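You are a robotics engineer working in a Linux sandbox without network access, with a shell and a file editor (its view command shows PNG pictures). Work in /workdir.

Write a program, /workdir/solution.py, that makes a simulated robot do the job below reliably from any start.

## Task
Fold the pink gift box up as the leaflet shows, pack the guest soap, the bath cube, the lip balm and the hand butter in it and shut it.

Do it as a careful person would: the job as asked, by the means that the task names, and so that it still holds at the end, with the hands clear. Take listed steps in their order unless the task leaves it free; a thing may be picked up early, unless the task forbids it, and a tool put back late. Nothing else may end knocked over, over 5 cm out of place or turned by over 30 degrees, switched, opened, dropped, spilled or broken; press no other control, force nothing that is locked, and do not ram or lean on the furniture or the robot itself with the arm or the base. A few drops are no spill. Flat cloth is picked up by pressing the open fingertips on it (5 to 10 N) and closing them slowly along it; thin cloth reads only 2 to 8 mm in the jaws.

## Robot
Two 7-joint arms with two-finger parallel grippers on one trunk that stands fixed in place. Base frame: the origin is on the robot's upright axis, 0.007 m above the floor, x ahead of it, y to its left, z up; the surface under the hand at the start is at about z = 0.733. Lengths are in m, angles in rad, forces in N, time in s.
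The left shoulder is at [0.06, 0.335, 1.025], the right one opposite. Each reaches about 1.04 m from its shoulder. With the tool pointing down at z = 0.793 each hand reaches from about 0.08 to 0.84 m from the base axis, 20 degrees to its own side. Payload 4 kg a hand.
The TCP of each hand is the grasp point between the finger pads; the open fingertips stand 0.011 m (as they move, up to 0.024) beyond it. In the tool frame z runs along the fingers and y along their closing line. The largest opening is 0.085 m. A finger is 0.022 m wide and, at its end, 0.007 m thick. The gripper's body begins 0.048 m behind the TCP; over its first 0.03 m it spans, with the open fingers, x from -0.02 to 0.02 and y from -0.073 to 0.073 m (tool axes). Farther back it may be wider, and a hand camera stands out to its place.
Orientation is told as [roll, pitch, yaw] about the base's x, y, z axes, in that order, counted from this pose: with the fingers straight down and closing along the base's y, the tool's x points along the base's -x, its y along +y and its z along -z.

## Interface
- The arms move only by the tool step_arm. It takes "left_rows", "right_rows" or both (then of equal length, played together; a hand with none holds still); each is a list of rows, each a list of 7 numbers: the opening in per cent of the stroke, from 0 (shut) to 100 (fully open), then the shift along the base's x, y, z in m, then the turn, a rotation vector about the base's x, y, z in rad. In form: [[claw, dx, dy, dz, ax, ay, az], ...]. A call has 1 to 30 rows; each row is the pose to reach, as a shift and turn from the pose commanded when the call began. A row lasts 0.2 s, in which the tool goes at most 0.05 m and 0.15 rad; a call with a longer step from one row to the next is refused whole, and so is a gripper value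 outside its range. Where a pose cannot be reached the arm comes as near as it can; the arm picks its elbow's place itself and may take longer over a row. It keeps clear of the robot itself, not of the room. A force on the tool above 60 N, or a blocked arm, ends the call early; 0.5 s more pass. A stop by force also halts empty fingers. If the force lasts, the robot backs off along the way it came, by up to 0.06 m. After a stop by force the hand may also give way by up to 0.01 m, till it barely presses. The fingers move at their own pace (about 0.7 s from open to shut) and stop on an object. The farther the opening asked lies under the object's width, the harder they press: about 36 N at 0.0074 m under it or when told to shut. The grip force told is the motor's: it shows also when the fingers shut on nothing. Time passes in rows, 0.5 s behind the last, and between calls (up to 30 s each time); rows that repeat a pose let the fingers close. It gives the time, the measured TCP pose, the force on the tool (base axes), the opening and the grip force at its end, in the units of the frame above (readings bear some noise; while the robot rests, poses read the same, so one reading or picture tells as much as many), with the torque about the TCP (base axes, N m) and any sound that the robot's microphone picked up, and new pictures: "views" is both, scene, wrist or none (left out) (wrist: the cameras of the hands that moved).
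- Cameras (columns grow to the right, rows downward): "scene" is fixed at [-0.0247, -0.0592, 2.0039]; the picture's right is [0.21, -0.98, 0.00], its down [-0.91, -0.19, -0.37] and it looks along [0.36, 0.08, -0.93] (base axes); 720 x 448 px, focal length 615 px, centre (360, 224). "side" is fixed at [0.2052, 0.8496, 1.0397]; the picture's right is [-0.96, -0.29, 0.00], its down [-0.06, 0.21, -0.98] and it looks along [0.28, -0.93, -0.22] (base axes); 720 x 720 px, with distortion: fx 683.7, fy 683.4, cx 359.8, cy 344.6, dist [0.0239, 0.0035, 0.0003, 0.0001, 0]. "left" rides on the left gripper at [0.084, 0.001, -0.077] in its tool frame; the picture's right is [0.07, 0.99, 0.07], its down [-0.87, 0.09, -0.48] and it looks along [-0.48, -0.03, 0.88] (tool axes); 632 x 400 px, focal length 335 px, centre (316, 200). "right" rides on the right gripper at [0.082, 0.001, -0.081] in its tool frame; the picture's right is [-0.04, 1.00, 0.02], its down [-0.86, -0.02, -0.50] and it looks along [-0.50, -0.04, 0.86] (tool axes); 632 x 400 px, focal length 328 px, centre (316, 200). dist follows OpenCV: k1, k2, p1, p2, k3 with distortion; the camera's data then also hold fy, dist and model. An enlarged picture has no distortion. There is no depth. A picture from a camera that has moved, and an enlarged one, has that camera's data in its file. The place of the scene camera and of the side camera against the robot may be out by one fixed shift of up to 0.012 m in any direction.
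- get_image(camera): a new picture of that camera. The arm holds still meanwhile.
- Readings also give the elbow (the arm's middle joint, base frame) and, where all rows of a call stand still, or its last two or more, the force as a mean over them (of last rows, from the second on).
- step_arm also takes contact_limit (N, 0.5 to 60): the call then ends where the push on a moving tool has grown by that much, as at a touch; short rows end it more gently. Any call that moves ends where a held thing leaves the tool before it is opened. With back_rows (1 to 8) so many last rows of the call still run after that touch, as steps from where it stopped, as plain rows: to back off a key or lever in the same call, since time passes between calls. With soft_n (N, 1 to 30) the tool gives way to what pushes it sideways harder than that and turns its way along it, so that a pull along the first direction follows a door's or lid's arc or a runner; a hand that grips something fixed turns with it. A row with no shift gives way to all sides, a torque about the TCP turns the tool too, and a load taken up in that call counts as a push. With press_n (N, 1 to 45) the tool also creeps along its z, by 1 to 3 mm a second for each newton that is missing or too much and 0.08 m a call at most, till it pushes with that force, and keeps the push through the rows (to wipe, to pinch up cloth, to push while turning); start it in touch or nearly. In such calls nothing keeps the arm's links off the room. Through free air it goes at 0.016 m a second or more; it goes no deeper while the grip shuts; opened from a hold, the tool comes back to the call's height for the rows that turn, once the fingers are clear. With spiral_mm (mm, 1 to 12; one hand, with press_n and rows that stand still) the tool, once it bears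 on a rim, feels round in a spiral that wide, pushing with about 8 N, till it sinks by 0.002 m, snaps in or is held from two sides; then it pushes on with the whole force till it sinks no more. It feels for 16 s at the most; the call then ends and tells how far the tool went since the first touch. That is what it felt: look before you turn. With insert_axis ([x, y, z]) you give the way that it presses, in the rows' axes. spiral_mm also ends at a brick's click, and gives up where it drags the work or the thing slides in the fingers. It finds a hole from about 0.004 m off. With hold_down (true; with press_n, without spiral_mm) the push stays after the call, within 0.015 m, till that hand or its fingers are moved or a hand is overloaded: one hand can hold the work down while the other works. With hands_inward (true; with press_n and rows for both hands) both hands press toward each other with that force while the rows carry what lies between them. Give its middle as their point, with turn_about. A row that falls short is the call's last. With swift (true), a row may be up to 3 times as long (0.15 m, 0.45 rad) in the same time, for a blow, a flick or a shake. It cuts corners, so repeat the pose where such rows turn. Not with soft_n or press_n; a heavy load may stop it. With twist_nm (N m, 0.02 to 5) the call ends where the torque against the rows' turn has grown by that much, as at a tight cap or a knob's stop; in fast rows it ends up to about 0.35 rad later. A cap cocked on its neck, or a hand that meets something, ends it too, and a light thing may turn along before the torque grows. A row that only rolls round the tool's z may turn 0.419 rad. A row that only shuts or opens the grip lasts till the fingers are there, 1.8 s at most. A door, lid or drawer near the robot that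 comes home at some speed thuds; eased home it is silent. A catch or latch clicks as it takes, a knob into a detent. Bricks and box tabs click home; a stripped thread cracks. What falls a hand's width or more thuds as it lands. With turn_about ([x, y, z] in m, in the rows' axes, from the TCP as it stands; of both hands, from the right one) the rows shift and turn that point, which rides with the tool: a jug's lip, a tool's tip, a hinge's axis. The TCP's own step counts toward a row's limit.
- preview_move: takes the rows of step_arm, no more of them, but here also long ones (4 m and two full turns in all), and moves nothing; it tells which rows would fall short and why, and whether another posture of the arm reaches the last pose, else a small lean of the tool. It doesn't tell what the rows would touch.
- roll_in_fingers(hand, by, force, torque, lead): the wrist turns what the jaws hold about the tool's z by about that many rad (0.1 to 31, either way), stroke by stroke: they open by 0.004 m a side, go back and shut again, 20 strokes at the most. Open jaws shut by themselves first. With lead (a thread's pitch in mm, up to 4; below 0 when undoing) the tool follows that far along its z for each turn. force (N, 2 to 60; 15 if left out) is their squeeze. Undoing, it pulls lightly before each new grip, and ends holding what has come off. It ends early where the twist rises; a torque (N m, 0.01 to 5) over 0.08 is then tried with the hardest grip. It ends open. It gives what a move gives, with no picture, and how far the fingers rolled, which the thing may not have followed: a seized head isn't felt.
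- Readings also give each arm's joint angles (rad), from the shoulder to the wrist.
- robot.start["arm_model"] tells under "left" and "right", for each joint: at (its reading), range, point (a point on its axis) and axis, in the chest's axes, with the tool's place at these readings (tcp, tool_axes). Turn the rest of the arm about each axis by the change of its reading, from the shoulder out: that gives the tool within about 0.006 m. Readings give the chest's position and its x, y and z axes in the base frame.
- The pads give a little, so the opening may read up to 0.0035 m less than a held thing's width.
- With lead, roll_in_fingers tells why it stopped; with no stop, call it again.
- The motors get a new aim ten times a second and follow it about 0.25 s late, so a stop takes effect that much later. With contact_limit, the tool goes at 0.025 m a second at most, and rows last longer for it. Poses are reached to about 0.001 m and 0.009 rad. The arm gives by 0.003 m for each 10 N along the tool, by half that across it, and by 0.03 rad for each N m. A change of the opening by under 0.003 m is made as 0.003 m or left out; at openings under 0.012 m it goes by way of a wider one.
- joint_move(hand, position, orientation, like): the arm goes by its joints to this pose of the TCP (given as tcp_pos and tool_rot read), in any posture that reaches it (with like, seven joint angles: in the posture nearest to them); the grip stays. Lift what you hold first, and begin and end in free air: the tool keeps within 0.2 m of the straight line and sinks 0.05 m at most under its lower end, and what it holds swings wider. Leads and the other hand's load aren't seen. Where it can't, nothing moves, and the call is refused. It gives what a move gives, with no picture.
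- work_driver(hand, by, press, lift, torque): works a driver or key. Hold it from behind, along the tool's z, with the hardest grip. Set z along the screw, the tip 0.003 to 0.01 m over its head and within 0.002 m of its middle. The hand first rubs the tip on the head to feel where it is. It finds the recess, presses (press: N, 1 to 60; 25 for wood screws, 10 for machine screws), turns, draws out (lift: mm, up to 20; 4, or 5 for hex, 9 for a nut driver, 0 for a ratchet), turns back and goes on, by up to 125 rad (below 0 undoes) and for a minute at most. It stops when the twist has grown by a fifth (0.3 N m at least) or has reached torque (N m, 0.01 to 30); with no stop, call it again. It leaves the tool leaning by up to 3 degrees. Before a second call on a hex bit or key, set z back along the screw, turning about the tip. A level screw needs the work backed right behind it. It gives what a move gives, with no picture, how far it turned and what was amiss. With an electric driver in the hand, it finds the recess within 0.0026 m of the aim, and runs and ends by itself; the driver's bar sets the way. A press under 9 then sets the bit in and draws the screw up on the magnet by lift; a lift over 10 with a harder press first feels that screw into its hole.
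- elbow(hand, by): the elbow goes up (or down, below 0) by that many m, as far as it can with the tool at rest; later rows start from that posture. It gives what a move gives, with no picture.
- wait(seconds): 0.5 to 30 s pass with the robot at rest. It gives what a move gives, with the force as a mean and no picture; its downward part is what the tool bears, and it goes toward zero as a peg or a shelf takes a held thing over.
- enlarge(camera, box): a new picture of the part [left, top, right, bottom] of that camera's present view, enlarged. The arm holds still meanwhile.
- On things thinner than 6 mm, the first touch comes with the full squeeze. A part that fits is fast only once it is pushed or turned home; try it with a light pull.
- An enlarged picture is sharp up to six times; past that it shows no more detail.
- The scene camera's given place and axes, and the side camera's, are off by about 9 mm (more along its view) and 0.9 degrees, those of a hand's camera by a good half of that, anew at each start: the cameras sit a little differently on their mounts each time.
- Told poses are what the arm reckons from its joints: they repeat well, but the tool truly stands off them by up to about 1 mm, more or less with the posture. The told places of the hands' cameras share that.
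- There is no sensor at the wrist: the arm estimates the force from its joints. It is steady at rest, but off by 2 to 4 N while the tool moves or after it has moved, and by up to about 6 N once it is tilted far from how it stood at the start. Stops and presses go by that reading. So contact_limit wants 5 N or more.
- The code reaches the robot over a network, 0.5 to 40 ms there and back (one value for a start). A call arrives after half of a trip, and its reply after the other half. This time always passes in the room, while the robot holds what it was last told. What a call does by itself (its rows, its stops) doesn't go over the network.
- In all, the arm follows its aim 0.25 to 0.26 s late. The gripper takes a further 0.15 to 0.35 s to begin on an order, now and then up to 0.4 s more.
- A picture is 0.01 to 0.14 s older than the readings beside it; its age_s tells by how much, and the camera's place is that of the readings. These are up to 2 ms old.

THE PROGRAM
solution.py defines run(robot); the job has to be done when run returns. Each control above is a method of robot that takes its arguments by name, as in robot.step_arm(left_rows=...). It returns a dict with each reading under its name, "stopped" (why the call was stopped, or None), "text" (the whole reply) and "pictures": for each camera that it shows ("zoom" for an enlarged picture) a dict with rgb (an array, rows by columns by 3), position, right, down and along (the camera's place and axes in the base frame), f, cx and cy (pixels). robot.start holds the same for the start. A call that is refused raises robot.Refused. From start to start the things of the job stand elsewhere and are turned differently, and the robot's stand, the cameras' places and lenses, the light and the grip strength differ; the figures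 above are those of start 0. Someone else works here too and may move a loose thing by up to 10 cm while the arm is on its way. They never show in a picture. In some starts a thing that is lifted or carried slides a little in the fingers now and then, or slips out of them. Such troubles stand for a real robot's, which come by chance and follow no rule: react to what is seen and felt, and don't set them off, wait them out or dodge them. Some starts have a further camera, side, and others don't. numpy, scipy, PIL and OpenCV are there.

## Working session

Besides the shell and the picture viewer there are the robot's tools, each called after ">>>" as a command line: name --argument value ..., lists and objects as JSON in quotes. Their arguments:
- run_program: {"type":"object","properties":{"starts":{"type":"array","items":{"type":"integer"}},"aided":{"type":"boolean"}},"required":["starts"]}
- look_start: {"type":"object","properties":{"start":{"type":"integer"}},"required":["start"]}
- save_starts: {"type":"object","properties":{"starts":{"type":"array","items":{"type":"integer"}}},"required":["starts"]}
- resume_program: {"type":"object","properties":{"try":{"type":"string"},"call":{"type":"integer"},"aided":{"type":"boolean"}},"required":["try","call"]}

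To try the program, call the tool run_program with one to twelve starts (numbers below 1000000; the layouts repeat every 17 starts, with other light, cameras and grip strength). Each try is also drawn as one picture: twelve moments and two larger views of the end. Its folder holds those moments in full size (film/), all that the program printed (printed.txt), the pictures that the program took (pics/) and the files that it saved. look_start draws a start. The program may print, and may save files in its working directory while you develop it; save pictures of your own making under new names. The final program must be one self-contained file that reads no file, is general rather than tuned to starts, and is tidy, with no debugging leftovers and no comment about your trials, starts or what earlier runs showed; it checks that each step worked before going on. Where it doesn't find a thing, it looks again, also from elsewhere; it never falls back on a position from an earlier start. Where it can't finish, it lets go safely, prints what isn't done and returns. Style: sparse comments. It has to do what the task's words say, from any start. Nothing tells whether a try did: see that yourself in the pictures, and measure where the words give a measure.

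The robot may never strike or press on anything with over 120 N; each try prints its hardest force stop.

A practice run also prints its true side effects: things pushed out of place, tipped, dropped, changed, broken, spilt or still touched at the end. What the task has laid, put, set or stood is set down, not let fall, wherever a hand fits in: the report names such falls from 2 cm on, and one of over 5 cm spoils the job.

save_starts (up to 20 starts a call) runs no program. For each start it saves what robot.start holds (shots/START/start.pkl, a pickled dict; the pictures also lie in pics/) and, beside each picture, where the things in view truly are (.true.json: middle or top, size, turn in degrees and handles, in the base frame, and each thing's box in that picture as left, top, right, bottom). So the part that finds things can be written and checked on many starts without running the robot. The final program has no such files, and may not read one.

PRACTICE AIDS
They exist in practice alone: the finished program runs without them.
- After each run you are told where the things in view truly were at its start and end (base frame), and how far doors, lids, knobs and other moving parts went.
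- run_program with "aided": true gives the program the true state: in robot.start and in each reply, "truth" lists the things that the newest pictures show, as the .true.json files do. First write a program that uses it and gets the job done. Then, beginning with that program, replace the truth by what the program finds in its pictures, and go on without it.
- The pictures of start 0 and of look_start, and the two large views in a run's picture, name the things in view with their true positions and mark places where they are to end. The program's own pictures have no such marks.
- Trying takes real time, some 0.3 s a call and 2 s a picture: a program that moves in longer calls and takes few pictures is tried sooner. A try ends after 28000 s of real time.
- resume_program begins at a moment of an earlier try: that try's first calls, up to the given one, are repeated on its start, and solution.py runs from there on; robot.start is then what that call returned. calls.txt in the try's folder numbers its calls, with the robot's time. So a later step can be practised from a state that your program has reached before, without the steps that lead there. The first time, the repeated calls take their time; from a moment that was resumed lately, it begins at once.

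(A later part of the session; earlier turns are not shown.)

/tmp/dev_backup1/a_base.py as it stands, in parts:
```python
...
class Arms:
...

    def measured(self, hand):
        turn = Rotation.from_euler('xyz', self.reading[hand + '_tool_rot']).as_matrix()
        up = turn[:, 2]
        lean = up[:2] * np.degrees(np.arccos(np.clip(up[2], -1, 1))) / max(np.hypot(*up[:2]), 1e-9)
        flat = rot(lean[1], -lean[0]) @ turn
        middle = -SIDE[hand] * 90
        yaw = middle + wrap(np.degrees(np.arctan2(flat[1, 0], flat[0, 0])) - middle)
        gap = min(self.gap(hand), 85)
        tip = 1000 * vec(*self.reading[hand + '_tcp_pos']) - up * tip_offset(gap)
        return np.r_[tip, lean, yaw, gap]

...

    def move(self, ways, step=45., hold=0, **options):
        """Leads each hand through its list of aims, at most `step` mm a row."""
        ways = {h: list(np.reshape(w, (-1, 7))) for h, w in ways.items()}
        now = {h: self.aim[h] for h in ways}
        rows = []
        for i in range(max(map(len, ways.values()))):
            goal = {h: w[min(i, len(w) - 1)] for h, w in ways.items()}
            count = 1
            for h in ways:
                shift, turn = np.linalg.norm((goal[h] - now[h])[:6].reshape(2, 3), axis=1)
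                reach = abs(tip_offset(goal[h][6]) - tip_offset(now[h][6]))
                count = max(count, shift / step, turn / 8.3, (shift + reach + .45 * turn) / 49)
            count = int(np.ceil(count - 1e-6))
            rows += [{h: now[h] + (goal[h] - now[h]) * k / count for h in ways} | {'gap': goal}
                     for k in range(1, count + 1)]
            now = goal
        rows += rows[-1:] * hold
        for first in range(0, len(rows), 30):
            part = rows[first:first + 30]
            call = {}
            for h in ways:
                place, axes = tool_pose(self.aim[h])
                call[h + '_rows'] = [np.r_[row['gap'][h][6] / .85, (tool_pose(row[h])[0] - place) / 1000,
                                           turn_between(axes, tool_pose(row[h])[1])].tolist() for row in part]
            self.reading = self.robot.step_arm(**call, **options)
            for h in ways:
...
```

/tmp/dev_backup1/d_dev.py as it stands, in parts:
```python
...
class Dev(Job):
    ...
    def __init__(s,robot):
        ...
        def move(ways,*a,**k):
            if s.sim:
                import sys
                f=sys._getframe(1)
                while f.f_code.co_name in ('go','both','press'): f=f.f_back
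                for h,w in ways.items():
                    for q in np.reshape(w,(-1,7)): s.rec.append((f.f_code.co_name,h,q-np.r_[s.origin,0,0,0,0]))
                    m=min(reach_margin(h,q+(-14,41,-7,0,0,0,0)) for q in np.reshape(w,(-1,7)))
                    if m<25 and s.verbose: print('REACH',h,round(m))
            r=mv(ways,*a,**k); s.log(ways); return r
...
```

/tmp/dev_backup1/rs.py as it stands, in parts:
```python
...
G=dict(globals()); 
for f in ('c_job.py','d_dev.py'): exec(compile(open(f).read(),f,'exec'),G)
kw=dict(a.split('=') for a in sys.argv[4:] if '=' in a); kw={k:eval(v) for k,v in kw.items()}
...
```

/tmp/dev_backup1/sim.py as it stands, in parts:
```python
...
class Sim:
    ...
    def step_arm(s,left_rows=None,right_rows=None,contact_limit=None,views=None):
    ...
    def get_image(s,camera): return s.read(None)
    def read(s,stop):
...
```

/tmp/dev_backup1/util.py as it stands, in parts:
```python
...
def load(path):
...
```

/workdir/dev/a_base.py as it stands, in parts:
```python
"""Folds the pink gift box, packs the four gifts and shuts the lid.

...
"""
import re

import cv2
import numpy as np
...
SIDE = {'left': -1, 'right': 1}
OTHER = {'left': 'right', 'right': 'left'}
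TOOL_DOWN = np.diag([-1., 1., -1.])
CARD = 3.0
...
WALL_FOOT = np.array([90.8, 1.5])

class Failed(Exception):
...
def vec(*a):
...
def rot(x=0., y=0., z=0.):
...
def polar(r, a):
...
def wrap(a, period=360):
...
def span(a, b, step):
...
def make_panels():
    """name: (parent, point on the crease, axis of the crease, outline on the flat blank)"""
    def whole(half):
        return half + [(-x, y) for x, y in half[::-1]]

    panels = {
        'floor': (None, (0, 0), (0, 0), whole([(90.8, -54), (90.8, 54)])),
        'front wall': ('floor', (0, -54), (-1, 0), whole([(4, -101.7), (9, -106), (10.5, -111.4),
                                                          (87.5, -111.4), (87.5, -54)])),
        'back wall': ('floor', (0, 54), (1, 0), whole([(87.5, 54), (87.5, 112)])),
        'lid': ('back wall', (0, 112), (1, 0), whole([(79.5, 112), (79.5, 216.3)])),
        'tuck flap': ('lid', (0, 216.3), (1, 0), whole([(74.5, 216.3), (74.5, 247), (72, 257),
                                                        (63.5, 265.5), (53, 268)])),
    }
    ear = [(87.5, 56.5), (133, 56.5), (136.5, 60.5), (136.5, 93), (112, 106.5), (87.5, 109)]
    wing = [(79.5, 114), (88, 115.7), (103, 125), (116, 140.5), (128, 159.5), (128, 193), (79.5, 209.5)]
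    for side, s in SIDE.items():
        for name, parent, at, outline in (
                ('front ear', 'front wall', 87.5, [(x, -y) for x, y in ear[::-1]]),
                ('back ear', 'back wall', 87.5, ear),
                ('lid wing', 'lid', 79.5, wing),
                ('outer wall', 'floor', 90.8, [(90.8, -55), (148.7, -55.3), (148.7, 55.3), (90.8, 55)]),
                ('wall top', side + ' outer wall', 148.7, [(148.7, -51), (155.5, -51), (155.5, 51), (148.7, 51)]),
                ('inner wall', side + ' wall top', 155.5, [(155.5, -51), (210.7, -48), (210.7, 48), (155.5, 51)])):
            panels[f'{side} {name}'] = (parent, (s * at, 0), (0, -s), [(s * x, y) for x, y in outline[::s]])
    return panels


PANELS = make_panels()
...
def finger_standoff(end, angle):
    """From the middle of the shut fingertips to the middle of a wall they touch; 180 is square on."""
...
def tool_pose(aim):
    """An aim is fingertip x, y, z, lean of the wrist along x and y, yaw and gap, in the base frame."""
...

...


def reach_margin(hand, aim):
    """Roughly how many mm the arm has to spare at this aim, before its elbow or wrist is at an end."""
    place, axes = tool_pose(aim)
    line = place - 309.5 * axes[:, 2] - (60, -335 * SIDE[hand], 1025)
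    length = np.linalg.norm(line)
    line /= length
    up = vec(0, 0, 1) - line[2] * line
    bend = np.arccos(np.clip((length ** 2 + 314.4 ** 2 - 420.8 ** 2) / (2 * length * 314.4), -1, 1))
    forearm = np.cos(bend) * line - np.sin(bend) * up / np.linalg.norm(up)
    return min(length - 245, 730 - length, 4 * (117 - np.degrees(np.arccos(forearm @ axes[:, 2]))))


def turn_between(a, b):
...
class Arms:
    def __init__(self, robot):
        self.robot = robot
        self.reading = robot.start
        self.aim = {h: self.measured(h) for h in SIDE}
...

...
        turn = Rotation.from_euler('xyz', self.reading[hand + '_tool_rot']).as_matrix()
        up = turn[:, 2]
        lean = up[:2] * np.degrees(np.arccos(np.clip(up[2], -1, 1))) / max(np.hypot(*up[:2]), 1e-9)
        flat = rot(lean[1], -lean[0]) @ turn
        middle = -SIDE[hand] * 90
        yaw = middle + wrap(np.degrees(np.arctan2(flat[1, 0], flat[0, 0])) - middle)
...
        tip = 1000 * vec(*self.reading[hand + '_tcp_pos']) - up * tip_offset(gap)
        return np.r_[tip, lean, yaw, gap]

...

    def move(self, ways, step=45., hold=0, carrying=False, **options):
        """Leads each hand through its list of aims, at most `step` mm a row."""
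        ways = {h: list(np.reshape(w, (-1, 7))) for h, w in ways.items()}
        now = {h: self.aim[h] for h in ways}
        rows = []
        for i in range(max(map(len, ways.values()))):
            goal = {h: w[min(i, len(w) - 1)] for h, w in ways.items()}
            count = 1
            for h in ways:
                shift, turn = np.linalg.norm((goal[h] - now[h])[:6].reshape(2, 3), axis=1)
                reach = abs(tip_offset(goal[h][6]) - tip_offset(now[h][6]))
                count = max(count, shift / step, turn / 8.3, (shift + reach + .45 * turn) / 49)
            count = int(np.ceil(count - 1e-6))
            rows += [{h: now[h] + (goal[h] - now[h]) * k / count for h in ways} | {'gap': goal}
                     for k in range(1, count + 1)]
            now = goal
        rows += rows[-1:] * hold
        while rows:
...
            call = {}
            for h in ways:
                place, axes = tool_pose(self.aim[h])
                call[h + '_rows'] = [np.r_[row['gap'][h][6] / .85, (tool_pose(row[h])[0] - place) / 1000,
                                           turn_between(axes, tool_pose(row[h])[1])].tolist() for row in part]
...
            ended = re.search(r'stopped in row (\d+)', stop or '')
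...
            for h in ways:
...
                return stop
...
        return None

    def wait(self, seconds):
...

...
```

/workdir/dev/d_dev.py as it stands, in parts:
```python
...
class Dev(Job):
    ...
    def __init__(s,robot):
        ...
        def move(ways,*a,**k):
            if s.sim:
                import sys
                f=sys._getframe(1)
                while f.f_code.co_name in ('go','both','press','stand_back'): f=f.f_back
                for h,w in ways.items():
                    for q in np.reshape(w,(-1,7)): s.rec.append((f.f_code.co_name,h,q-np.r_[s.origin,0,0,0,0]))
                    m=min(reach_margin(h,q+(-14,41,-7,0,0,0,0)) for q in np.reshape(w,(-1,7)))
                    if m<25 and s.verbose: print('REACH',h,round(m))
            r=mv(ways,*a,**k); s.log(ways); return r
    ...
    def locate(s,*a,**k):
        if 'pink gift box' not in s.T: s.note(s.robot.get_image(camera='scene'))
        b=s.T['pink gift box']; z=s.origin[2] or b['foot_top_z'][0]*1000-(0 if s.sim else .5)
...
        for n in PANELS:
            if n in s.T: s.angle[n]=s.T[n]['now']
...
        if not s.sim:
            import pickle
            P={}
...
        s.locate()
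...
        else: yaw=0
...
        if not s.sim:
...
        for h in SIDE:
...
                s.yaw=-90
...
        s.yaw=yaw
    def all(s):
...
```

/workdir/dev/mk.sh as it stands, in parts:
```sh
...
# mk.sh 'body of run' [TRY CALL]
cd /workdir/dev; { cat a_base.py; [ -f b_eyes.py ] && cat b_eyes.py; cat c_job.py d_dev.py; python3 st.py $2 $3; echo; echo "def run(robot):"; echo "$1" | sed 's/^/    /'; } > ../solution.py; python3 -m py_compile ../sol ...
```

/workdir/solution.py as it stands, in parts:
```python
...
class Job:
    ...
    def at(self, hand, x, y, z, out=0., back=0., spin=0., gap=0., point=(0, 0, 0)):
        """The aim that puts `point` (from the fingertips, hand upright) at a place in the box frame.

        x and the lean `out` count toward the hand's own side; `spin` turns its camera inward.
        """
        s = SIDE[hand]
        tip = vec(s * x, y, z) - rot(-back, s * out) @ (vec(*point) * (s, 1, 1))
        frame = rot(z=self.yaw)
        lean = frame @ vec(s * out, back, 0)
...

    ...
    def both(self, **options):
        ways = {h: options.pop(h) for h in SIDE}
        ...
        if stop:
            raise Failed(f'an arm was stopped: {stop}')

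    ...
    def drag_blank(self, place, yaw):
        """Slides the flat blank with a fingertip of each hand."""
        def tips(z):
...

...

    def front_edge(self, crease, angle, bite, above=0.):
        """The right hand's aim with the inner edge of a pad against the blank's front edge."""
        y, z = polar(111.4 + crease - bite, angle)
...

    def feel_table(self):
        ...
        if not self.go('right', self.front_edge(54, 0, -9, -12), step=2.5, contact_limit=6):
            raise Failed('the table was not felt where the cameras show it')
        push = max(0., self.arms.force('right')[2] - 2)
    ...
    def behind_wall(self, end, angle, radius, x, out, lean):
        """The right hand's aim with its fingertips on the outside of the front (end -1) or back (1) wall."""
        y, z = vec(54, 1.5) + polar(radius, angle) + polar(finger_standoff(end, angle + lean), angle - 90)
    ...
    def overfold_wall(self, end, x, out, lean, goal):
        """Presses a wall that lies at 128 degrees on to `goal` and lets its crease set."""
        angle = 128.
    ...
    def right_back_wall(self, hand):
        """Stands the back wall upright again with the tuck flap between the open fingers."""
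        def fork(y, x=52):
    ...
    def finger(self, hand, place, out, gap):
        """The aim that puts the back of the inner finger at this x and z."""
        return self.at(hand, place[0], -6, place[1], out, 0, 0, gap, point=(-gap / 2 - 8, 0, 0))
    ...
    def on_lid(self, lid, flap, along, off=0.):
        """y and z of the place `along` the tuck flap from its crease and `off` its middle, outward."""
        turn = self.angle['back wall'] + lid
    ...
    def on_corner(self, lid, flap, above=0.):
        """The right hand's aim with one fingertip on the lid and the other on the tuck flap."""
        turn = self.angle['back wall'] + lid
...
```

View /tmp/m.png

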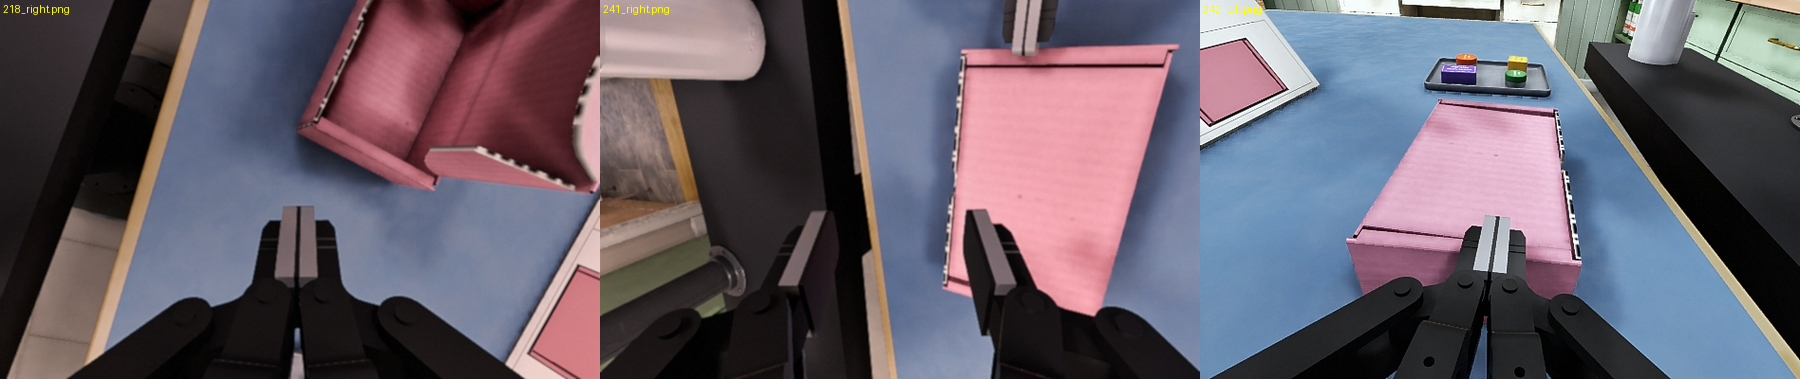

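```bash
cd /workdir/dev && python3 - <<'E'
import json,glob
print({tuple(t['size']) for f in glob.glob('../shots/*/pics/*scene.true.json')+glob.glob('../shots/*/*scene.true.json') for t in (lambda d:d if isinstance(d,list) else d['things'])(json.load(open(f))) if t['name']=='pink gift box'})
s=open('a_base.py').read()
s=s.replace("""        self.aim = {h: self.measured(h) for h in SIDE}
""","""        self.aim = {h: self.measured(h) for h in SIDE}
        self.clicks = 0
""")
i=s.index("        for first in range(0, len(rows), 30):")
s=s[:i]+'''        while rows:
            part = rows[:30]
            call = {}
            for h in ways:
                place, axes = tool_pose(self.aim[h])
                call[h + '_rows'] = [np.r_[row['gap'][h][6] / .85, (tool_pose(row[h])[0] - place) / 1000,
                                           turn_between(axes, tool_pose(row[h])[1])].tolist() for row in part]
            self.note(self.robot.step_arm(**call, **options))
            stop = 'out of reach' if 'out of reach' in self.reading['text'] else self.reading['stopped']
            ended = re.search(r'stopped in row (\\d+)', stop or '')
            done = int(ended[1]) if ended else len(part)
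            for h in ways:
                self.aim[h] = self.measured(h, part[done - 1][h][6]) if stop else part[-1][h].copy()
            if stop and (carrying or 'left the tool' not in stop):
                return stop
            rows = rows[done - bool(stop):]
        return None

    def wait(self, seconds):
        self.note(self.robot.wait(seconds=seconds))

    def note(self, reading):
        self.reading = reading
        self.clicks += sum(line.count('click') for line in reading['text'].splitlines() if 'heard' in line)
'''
s=s.replace("step=45., hold=0, **options","step=45., hold=0, carrying=False, **options").replace("import cv2","import re\n\nimport cv2")
s=s.replace("def measured(self, hand):","def measured(self, hand, gap=None):").replace("gap = min(self.gap(hand), 85)","gap = min(self.gap(hand), 85) if gap is None else gap")
open('a_base.py','w').write(s)
E
cat > c_job.py <<'E'


class Job:
    def __init__(self, robot):
        self.robot = robot
        self.arms = Arms(robot)
        self.origin = np.zeros(3)
        self.yaw = -90.
        self.angle = dict.fromkeys(PANELS, 0.)

    def at(self, hand, x, y, z, out=0., back=0., spin=0., gap=0., point=(0, 0, 0)):
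        """The aim that puts `point` (from the fingertips, hand upright) at a place in the box frame.

        x and the lean `out` count toward the hand's own side; `spin` turns its camera inward.
        """
        s = SIDE[hand]
        tip = vec(s * x, y, z) - rot(-back, s * out) @ (vec(*point) * (s, 1, 1))
        frame = rot(z=self.yaw)
        lean = frame @ vec(s * out, back, 0)
        return np.r_[self.origin + frame @ tip, lean[:2], self.yaw + 90 - s * spin, gap]

    def shifted(self, hand, x=0., y=0., z=0., gap=None):
        aim = self.arms.aim[hand].copy()
        aim[:3] += rot(z=self.yaw) @ vec(SIDE[hand] * x, y, z)
        if gap is not None:
            aim[6] = gap
        return aim

    def tip(self, hand):
        return rot(z=-self.yaw) @ (self.arms.measured(hand)[:3] - self.origin)

    def go(self, hand, *aims, **options):
        self.both(**{hand: aims}, **options)

    def both(self, **options):
        ways = {h: options.pop(h) for h in SIDE if h in options}
        stop = self.arms.move(ways, **options)
        if stop:
            raise Failed(f'an arm was stopped: {stop}')

    def lookout(self, hand):
        return self.at(hand, 170, -10, 175, 42, 0, 90, 60)

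    def stand_back(self, hand, *way):
        self.go(hand, *way, self.lookout(hand))

    def press(self, hand, x, y, force, out=35, back=0, step=10):
        self.go(hand, self.at(hand, x, y, CARD + 2.5 - .42 * force, out, back), step=step)

    def drag_blank(self, place, yaw):
        """Slides the flat blank with a fingertip of each hand."""
        origin, start = self.origin.copy(), self.yaw
        ways = {h: [] for h in SIDE}
        for part in np.linspace(0, 1, 7):
            self.origin[:2] = origin[:2] + min(1, 2 * part) * (place - origin[:2])
            self.yaw = start + part * (yaw - start)
            for h in SIDE:
                ways[h].append(self.at(h, 120, 0, -6, spin=60))
        for h, s in SIDE.items():
            way = ways[h] = np.array(ways[h])
            way[:, 3:5] = max(((x, -s * y) for x in range(-20, 31, 10) for y in (5, 15, 25, 35)), key=lambda lean: min(
                60, *[reach_margin(h, np.r_[aim[:3], lean, aim[5:]]) for aim in way]) - np.hypot(lean[0], lean[1] + s * 15))
            way[:, 2] += [abs(tool_pose(aim)[1][2, :2]) @ (11, 6.5) for aim in way]
        self.both(**{h: raised(ways[h][0], 60) for h in SIDE})
        self.both(**{h: raised(ways[h][0], 15) for h in SIDE}, step=25)
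        self.both(**{h: ways[h][0] for h in SIDE}, step=6)
        self.both(**ways, step=15)
        self.both(**{h: [raised(ways[h][-1], 50), self.lookout(h)] for h in SIDE})

    def front_edge(self, angle, bite, above=0.):
        """The right hand's aim with the inner edge of a pad against the blank's front edge."""
        y, z = polar(165.4 - bite, angle)
        return self.at('right', 30, 54 - y, z + above - .3, 0, -7, 90, 30, point=(0, -15, 0))

    def feel_table(self):
        self.go('right', self.front_edge(0, -9, 10), step=25)
        if not self.arms.move({'right': self.front_edge(0, -9, -12)}, step=2.5, contact_limit=6):
            raise Failed('the table was not felt where the cameras show it')
        return self.tip('right')[2] - 2.6

    def break_back_crease(self):
        """Lifts the front half by its edge, so that it stays a little off the table."""
        self.both(left=self.at('left', 0, 84, 40, 35, 8), right=self.front_edge(0, -9, 50))
        table = self.feel_table()
        self.go('left', self.at('left', 0, 84, 12, 35, 8), step=20)
        self.press('left', 0, 84, 22, back=8)
        self.go('right', self.front_edge(0, -8, table), self.front_edge(0, 10, table), step=5)
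        self.go('right', *[self.front_edge(a, 10, table) for a in (1, 3, *span(6, 46, 5))], step=15)
        self.arms.wait(2.5)
        self.go('right', *[self.front_edge(a, b) for a, b in ((38, 10), (30, 9), (24, 6), (22, -14))], step=15)
        self.go('right', self.at('right', 30, -125, 70, 0, -15, 180))
        self.look('floor')

    def behind_wall(self, end, angle, radius, x, out, lean):
        """The right hand's aim with its fingertips on the outside of the front (end -1) or back (1) wall."""
        y, z = vec(54, 1.5) + polar(radius, angle) + polar(finger_standoff(end, angle + lean), angle - 90)
        return self.at('right', x, end * y, z, out, end * lean, 90 if end > 0 else 180)

    def overfold_wall(self, end, x, out, lean, goal):
        """Presses a wall that lies at 128 degrees on to `goal` and lets its crease set."""
        angle = 128.
        for _ in range(20):
            force = np.linalg.norm(self.arms.force('right'))
            y, z = polar(np.clip(min(.9 * (goal - angle), .6 * (30 - force)), 0, 12), angle + 88)
            self.go('right', self.shifted('right', y=end * y, z=z), step=6)
            y, z = self.tip('right')[1:] * (end, 1) - (54, 1.5)
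            radius = np.hypot(y, z)
            angle = np.degrees(np.arctan2(z, y) + np.arcsin(finger_standoff(end, goal + lean) / radius))
            if angle > goal - 1:
                break
        self.go('right', self.behind_wall(end, goal + 5, radius, x, out, lean))
        self.arms.wait(7)

    def raise_front_wall(self):
        def under(angle, bite):
            y, z = polar(57.4 - bite, angle)
            return self.at('right', 30, -54 - y, z, 0, -22, 180, point=(0, 11, 12))

        self.go('right', under(26, -22), under(25, 8), step=15)
        self.go('left', self.at('left', 0, 84, 45, 35), self.at('left', 30, 15, 40, 35), step=25)
        self.press('left', 30, 15, 28, step=6)
        self.go('right', *[under(a, np.interp(a, (25, 50), (10, 6))) for a in span(25, 60, 8)], step=8)
        self.angle['floor'] = 0.
        self.look('front wall', 'back wall')
        arc = [self.behind_wall(-1, a, 46, 30, 0, 22) for a in span(65, 128, 10)]
        self.go('right', *arc, step=10)
        self.overfold_wall(-1, 30, 0, 22, 147)
        self.go('right', *arc[:2:-1], self.at('right', 30, -88, 52, 0, -18, 180), step=10)
        self.stand_back('right', self.shifted('right', z=60))
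        self.go('left', self.shifted('left', z=30), self.at('left', 138, 0, 20, 42))
        self.press('left', 138, 0, 32, 42)
        self.look('front wall', 'back wall')

    def raise_back_wall(self):
        def flap(angle, x=52):
            return self.behind_wall(1, angle, 184, x, 55, 0)

        self.go('right', flap(32, 105), flap(8, 105))
        rise = [flap(a) for a in span(8, 130, 7)]
        slide = [self.behind_wall(1, a, r, 0, 15, 18) for a, r in ((130, 184), (127, 100), (126, 45))]
        self.go('right', *rise, step=24)
        self.go('right', *slide, step=20)
        self.overfold_wall(1, 0, 15, 18, 151)
        self.go('right', *slide[::-1], step=15)
        self.go('right', *rise[:7:-1], step=24)
        self.stand_back('right', self.shifted('right', x=120))
        self.look('back wall')

    def pinch_front_wall(self, hand, z=22):
        y = -54 - 35 / np.tan(np.radians(self.angle['front wall']))
        self.go(hand, self.at(hand, 75, y, 85, 28, 0, 90, 30), hold=1)
        self.go(hand, self.at(hand, 40, y, z, 28, 0, 90, 30), step=20)
        self.go(hand, self.at(hand, 40, -54, z, 28, 0, 90, 0), hold=4)
        self.go(hand, self.shifted(hand, z=-2))
        self.look('front wall')

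    def let_front_wall_go(self, hand):
        self.go(hand, self.shifted(hand, z=3, gap=30), hold=3)
        self.stand_back(hand, self.at(hand, 70, -54, 85, 28, 0, 90, 30), self.at(hand, 130, -54, 130, 35, 0, 90, 30))

    def fold_front_ear(self, hand):
        arc = [self.at(hand, *(vec(87.5, -54) + polar(40, a)), 22, 8) for a in span(-65, 140, 15)]
        self.go(hand, self.at(hand, 130, -80, 100, 8), raised(arc[0], 50))
        self.go(hand, *arc, step=15)
        self.arms.wait(6)
        self.go(hand, *arc[:7:-1], step=15)
        self.go(hand, self.shifted(hand, x=15, z=60))

    def fold_back_ear(self, hand):
        push = [self.at(hand, *(vec(87.5, 55) + polar(42, -a)), np.interp(a, (0, 50), (18, 22)), 52, 5,
                        point=(-6.5, -11, 0)) for a in span(-45, 50, 15)]
        self.go(hand, self.at(hand, 175, 30, 50, 48), self.at(hand, 165, 105, 25, 52, 5), push[0])
        self.go(hand, *push, self.at(hand, 110, 21, 17, 48, -8), step=15)
        arc = [self.at(hand, *(vec(87.5, 54) + polar(38, -a)), 16, out, -14)
               for a, out in ((70, 40), (90, 25), (110, 15), (130, 10), (143, 10))]
        self.go(hand, *arc, step=12)
        self.arms.wait(6)
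        self.go(hand, *arc[::-1], self.at(hand, 120, 15, 16, 40, -14), step=15)
        self.stand_back(hand, self.at(hand, 190, 0, 60, 40))
        self.look('back wall', hand + ' front ear', hand + ' back ear')

    def right_back_wall(self, hand):
        """Stands the back wall upright again with the tuck flap between the open fingers."""
        def fork(y, x=52):
            return self.at(hand, x, y, 184, 55, 0, 90, 80)

        now = self.on_lid(0, 0, 22)[0]
        self.go(hand, fork(now, 150), fork(now, 100))
        self.go(hand, fork(now), fork(-12), step=20)
        self.arms.wait(3)
        self.go(hand, fork(20), step=8)
        self.go(hand, fork(80), fork(90), fork(94), fork(97), step=25)
        self.stand_back(hand, fork(75), fork(75, 150))
        self.look('back wall')

    def finger(self, hand, place, out, gap):
        """The aim that puts the back of the inner finger at this x and z."""
        return self.at(hand, place[0], -6, place[1], out, 0, 0, gap, point=(-gap / 2 - 8, 0, 0))

    def sweep(self, hand, start, end, gap):
        return [self.finger(hand, WALL_FOOT + polar(101, a), 42, gap) for a in span(start, end, 8)]

    def lift_side(self, hand):
        """Gets a finger under the side panel; while that lies flat, the other hand tips the box up."""
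        holder = OTHER[hand]
        if self.angle[hand + ' outer wall'] < 25:
            grip = self.arms.aim[holder].copy()
            self.both(**{hand: [self.finger(hand, (235, 50), 42, 0), self.finger(hand, (230, 13), 42, 0)],
                         holder: self.at(holder, 40, -54, 33, 33, 0, 90)})
            self.go(hand, self.finger(hand, (196, 13), 42, 0), step=15)
            self.go(holder, grip)
        else:
            self.go(hand, self.finger(hand, (225, 130), 35, 0), self.finger(hand, (220, 30), 42, 0))
        self.go(hand, *self.sweep(hand, 10, 45, 0), step=15)
        self.look(hand + ' outer wall')

    def crease_side(self, hand):
        self.go(hand, *self.sweep(hand, 45, 93, 0), *self.sweep(hand, 85, 30, 0), step=15)
        self.stand_back(hand, self.finger(hand, (220, 70), 35, 0), self.finger(hand, (220, 130), 35, 0))
        self.look(hand + ' outer wall')

    def roll_side(self, hand):
        """Rolls the side over the ears and squeezes it till its tabs click into the floor."""
        def jaws(z, gap, out):
            return self.at(hand, 93, -6, z + 37, out, gap=gap, point=(gap / 2, 0, 37))

        self.go(hand, *self.sweep(hand, 45, 88, 32), step=15)
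        over = ((105, 41, 36), (120, 39, 30), (140, 37, 24), (160, 34, 16), (184, 32, 10))
        self.go(hand, *[self.finger(hand, vec(87, 59.4) + polar(r, a), out, 34) for a, r, out in over], step=10)
        self.arms.wait(6)
        self.go(hand, self.finger(hand, (54, 40), 3, 34), self.finger(hand, (54, 26), 0, 34), jaws(14, 37, -8), step=7)
        for gap, out in ((30, -6.5), (24, -4.5), (18, -2), (13, 0)):
            self.go(hand, jaws(16, gap, out), hold=1)
        self.go(hand, jaws(16, 9, 0), hold=5)
        self.go(hand, jaws(7, 9, 0), step=3)
        self.go(hand, self.at(hand, 87, -6, 12, gap=30), hold=3)
        self.go(hand, self.at(hand, 87, -6, 75, gap=30))
        self.go(hand, self.at(hand, 87, -6, 73, 15, point=(5, 0, 0)), hold=2)
        self.go(hand, self.at(hand, 87, -6, 52, 15, point=(5, 0, 0)), step=5)

    def hold_box(self, hand):
        """Presses on the outer edge of a finished side, clear of the lid's way."""
        self.go(hand, self.at(hand, 110, -10, 100, 38), self.at(hand, 92, -10, 68, 38), hold=1)
        self.go(hand, self.at(hand, 92, -10, 60, 38), self.at(hand, 90.5, -10, 48, 38), step=4)
        self.look()

    def fold_sides(self):
        self.stand_back('left', self.shifted('left', z=80))
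        for hand in ('right', 'left'):
            self.pinch_front_wall(OTHER[hand])
            self.fold_front_ear(hand)
            self.fold_back_ear(hand)
            if hand == 'right':
                self.let_front_wall_go('left')
                self.look('front wall')
        self.right_back_wall('left')
        self.lift_side('left')
        self.crease_side('left')
        self.let_front_wall_go('right')
        self.look('front wall')
        self.pinch_front_wall('left')
        self.lift_side('right')
        self.roll_side('right')
        self.let_front_wall_go('left')
        self.look()
        self.lift_side('left')
        self.roll_side('left')
        self.both(**{h: [self.shifted(h, z=50), self.lookout(h)] for h in SIDE})
        self.look()

    def pack(self, name):
        x, y = SLOTS[name]
        gift = self.find_gift(name)
        grip = np.r_[gift.place, gift.foot + 8.5, polar(-9, gift.yaw), gift.yaw, gift.width + 14]
        self.go('right', raised(grip, 130), raised(grip, 45))
        self.find_gift(name)
        self.go('right', grip, step=15)
        self.go('right', self.shifted('right', gap=gift.width - 4), hold=4)
        width = self.arms.gap('right')

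        def slot(z):
            return self.at('right', x, y, CARD + 8.5 + .09 * width + z, -10 * np.sign(x), -9, 0, gift.width - 4)

        over = self.at('right', 150, -5, 88, 0, -9, 0, gift.width - 4)
        self.go('right', self.shifted('right', z=40), over, slot(72), step=35)
        self.go('right', slot(12), step=15)
        self.go('right', slot(0), step=4)
        self.go('right', self.shifted('right', gap=width + 7), hold=3)
        self.go('right', self.shifted('right', x=-4 * np.sign(x), y=-3, z=22), step=10)
        self.go('right', self.at('right', 0, 0, 110, 0, -9, 0, 60))
        self.look()

    def on_lid(self, lid, flap, along, off=0.):
        """y and z of the place `along` the tuck flap from its crease and `off` its middle, outward."""
        turn = self.angle['back wall'] + lid
        hinge = vec(54, 1.5) + polar(58, self.angle['back wall'])
        return hinge + polar(104.3, turn) + polar(along, turn + flap) + polar(off, turn + flap - 90)

    def fold_tuck_flap(self, goal=112):
        def grip(flap, gap, x=58):
            return self.at('right', x, *self.on_lid(1, flap, 36), 90, 0, 179 - self.angle['back wall'] - flap, gap)

        self.go('right', grip(0, 40, 140))
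        self.go('right', grip(0, 40), step=25)
        self.go('right', grip(0, 6), hold=4)
        self.go('right', *[grip(a, 6) for a in span(0, goal, 8)])
        self.arms.wait(4)
        self.go('right', *[grip(a, 6) for a in span(goal, 60, 8)])
        self.go('right', grip(60, 20), hold=2)
        self.stand_back('right', grip(60, 20, 160))
        self.look('tuck flap')

    def fold_wing(self, hand, gap=12):
        def fork(angle):
            x, y = vec(79.5, 57) + polar(41, -angle)
            back = np.interp(angle, (30, 60, 90), (13, 6.5, 0))
            return self.at(hand, x, y, 110, 60, 0, 90, 56, point=(-11, -28 - back, 0))

        self.go(hand, self.at(hand, 160, 110, 130, 60, 0, 90, 56), fork(-20))
        self.go(hand, *[fork(a) for a in span(-20, 135, 12)], step=15)
        self.go(hand, self.at(hand, 50, 59, 110, 60, 0, 90, gap, point=(-11, gap / 2, 0)), hold=3, step=5)
        self.arms.wait(6)
        self.go(hand, fork(135), hold=2)
        self.go(hand, fork(110), fork(85), self.at(hand, 150, 40, 130, 60, 0, 90, 56), step=15)
        self.stand_back(hand)
        self.look(hand + ' lid wing')

    def lower_lid(self):
        def behind(lid):
            off = finger_standoff(1, self.angle['back wall'] + lid + 8)
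            return self.at('right', 10, *self.on_lid(lid, 0, -20, off), 28, 8, 90, point=(11, 0, 0))

        self.go('right', self.at('right', 130, 100, 180, 35, 5, 90), behind(-12))
        self.go('right', *[behind(a) for a in (*span(-12, 54, 10), *span(46, 14, 8))], step=15)
        self.stand_back('right', self.shifted('right', z=40))
        self.look('lid', 'tuck flap')

    def on_corner(self, lid, flap, above=0.):
        """The right hand's aim with one fingertip on the lid and the other on the tuck flap."""
        front, rear = self.on_lid(lid, flap, 27, 1.5), self.on_lid(lid, 0, -22, 1.5)
        y, z = rear - front
        middle = (front + rear) / 2 + polar(above, 65 + lid)
        return self.at('right', -10, *middle, 12, -np.degrees(np.arctan2(z, y)), 90, np.hypot(y, z), point=(8, 0, 0))

    def tuck_lid_in(self, flap=113):
        self.go('right', self.on_corner(30, 45, 35) + vec(0, -60, 15, 0, 0, 0, 0), self.on_corner(30, 45, 30))
        self.go('right', self.on_corner(31, 65), self.on_corner(45, 90), self.on_corner(56, flap), step=5)
        self.go('right', *[self.on_corner(a, flap) for a in span(56, 71, 3)])
        self.go('right', self.on_corner(75, 80), self.on_corner(80, 30), step=3)
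        self.go('right', self.on_corner(84, 0), self.on_corner(94, 0), step=3)
        self.arms.wait(8)
        self.go('right', self.on_corner(84, 0), step=2)
        self.stand_back('right', self.shifted('right', z=70))
        self.look('lid')

    def shut(self):
        self.pinch_front_wall('left', 38)
        self.fold_tuck_flap()
        self.fold_wing('right')
        self.let_front_wall_go('left')
        self.look()
        self.pinch_front_wall('right', 38)
        self.fold_wing('left')
        self.let_front_wall_go('right')
        self.look()
        self.hold_box('left')
        self.lower_lid()
        self.tuck_lid_in()
        self.stand_back('left', self.shifted('left', x=5, z=30))
        self.look('lid')
E
python3 - <<'E'
s=open('a_base.py').read()
s=s.replace("def reach_margin(","def raised(aim, by):\n    return aim + vec(0, 0, by, 0, 0, 0, 0)\n\n\ndef reach_margin(")
s=s.replace("CARD = 3.0\n","CARD = 3.0\nSLOTS = {'guest soap': (33, 25), 'bath cube': (36, -19), 'lip balm': (-38, -19), 'hand butter': (-40, 25)}\n")
open('a_base.py','w').write(s)
s=open('d_dev.py').read()
s=s.replace("('go','both','press')","('go','both','press','stand_back')")
s+='''    def look(s,*a):
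        if not s.sim:
            import pickle
            P={}
            for c in ('left','right'):
                r=s.robot.get_image(camera=c); s.note(r); P[c]=r['pictures'][c]
            s.dump('look',P,r,a)
        s.locate()
    def dump(s,kind,P,r,a):
        import pickle,sys
        s.nd=getattr(s,'nd',0)+1
        P={c:dict(p,rgb=cv2.imencode('.png',np.asarray(p['rgb'],np.uint8))[1]) for c,p in P.items()}
        pickle.dump(dict(kind=kind,fn=sys._getframe(2).f_code.co_name,P=P,r={k:v for k,v in r.items() if k!='pictures'},a=a,T=dict(s.T)),open('d%03d.pkl'%s.nd,'wb'))
    def find_gift(s,name):
        import types
        r=s.robot.get_image(camera='right'); s.note(r)
        if not s.sim: s.dump('gift',r['pictures'],r,(name,))
        t=s.T[name]; sz=[1000*v for v in t['size']]
        if name=='guest soap': yaw=wrap(t['yaw']+(90 if sz[0]>sz[1] else 0)+60,180)-60
        elif name=='bath cube': yaw=wrap(t['yaw']+20,90)-20
        else: yaw=0
        return types.SimpleNamespace(place=vec(*t['centre'][:2])*1000,foot=t['foot_top_z'][0]*1000,yaw=yaw,width=max(sz[:2]))
    def views(s):
        s.locate(); yaw=s.yaw; s.yaw=-90
        s.both(**{h:s.lookout(h) for h in SIDE}); s.look()
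        if not s.sim:
            r=s.robot.get_image(camera='scene'); s.dump('scene',r['pictures'],r,())
        for h in SIDE:
            for y,spin in ((-10,0),(110,180)):
                s.yaw=-90
                s.go(h,max((s.at(h,70,y,140,o,0,spin,60) for o in (10,20,30,40)),key=lambda a:min(40,reach_margin(h,a))))
                if not s.sim: r=s.robot.get_image(camera=h); s.dump('cal',r['pictures'],r,())
            s.stand_back(h)
        s.yaw=yaw
    def all(s):
        s.views(); t=np.mean([s.T[n]['centre'][1] for n in SLOTS])*1000
        s.drag_blank(vec(max(s.origin[0]-15,370),t+355),-90); s.look()
        s.break_back_crease(); s.raise_front_wall(); s.raise_back_wall(); s.fold_sides()
        s.hold_box('left')
        for n in SLOTS: s.pack(n)
        s.stand_back('right'); s.stand_back('left',s.shifted('left',x=5,z=30)); s.look(); s.shut()
'''
s=s.replace("s.origin=vec(b['centre'][0]*1000,b['centre'][1]*1000,z); s.yaw=b['yaw']","\n        if b['tilt']<3: s.origin=vec(b['centre'][0]*1000,b['centre'][1]*1000,z); s.yaw=b['yaw']").replace("        \n        if b['tilt']","        if b['tilt']")
open('d_dev.py','w').write(s)
E
timeout 550 python3 rs.py - z 'j.all(); import pickle; pickle.dump(j.rec,open("/tmp/rec.pkl","wb")); print([(n,fm(rot(z=-j.yaw)@(vec(*j.T[n]["centre"])*1000-j.origin))) for n in SLOTS])' > /tmp/o.txt; python3 - <<'E'
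import re
for l in open('/tmp/o.txt'):
    c=[x for x in re.findall(r'(\w+/\w+):(\d+)',l) if re.search(r'[LR](knu|cpl|drv|lnk|body|wrist|cam|brk)|table|^L.*/R',x[0])]
    if c or '|' not in l: print(l.split('|')[0][:150].strip(),*['%s:%s'%x for x in c])
E
tail -4 /tmp/o.txt | cut -c1-150
```

```text
{(0.181, 0.108, 0.003)}
36.7 _table Rpad/table:8
40.0 crease Re[0 -9 1]F[0 -11 2] Rpad/table:15
42.7 crease Re[0 -10 4]F[1 -11 9] box[0 14 35 0 41] fw=9 bw=40 Rpad/table:1
REACH left 10
REACH left -8
REACH left 16
REACH left 16
225.1 l_side lfe=90 low=89 liw=61 Llnk/low:1
226.0 l_side liw=67 Llnk/low:2
REACH left 23
320.3 k_flap Re[-0 -1 2]F[0 -1 4] l=5 tf=106 Rcpl/rlG:0
320.7 k_flap Rcpl/rlG:0
322.8 k_flap l=0 tf=55 Rcpl/rlG:0
350.6 d_wing Le[-3 -0 0]F[-3 -0 1] box[3 -0 0 -1 0] llG=128 Rdrv/rlG:3
351.9 d_wing Le[-2 -0 1]F[-2 -0 2] box[3 -0 0 -0 0] l=2 llG=158 Rdrv/rlG:1
352.5 d_wing box[3 -0 0 -0 0] Rdrv/rlG:1
[('guest soap', '[26 18 14]'), ('bath cube', '[35 -26 15]'), ('lip balm', '[-41 -28 13]'), ('hand butter', '[-46 17 15]')]
387.9 lid_in box[-1 11 0 0 0] l=85 tf=54 | f/soap:1 cube/f:0 balm/f:0 butter/f:0 fw/tf:23 fw/lwt:4 fw/liw:2 fw/rwt:4 fw/riw:2 lfe/low:0 bw/lwt:5 bw/li
389.8 lid_in box[-1 11 0 0 0] l=53 | f/soap:1 cube/f:0 balm/f:0 butter/f:0 lfe/low:0 bw/lwt:1 bw/liw:0 bw/rwt:1 bw/riw:1 Rpad/l:1 lbe/low:0 Lpad/low:1
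392.7 shut fw=89 | f/soap:0 cube/f:0 balm/f:0 butter/f:0
[('guest soap', '[26 18 14]'), ('bath cube', '[35 -26 15]'), ('lip balm', '[-41 -28 13]'), ('hand butter', '[-46 17 15]')]
```

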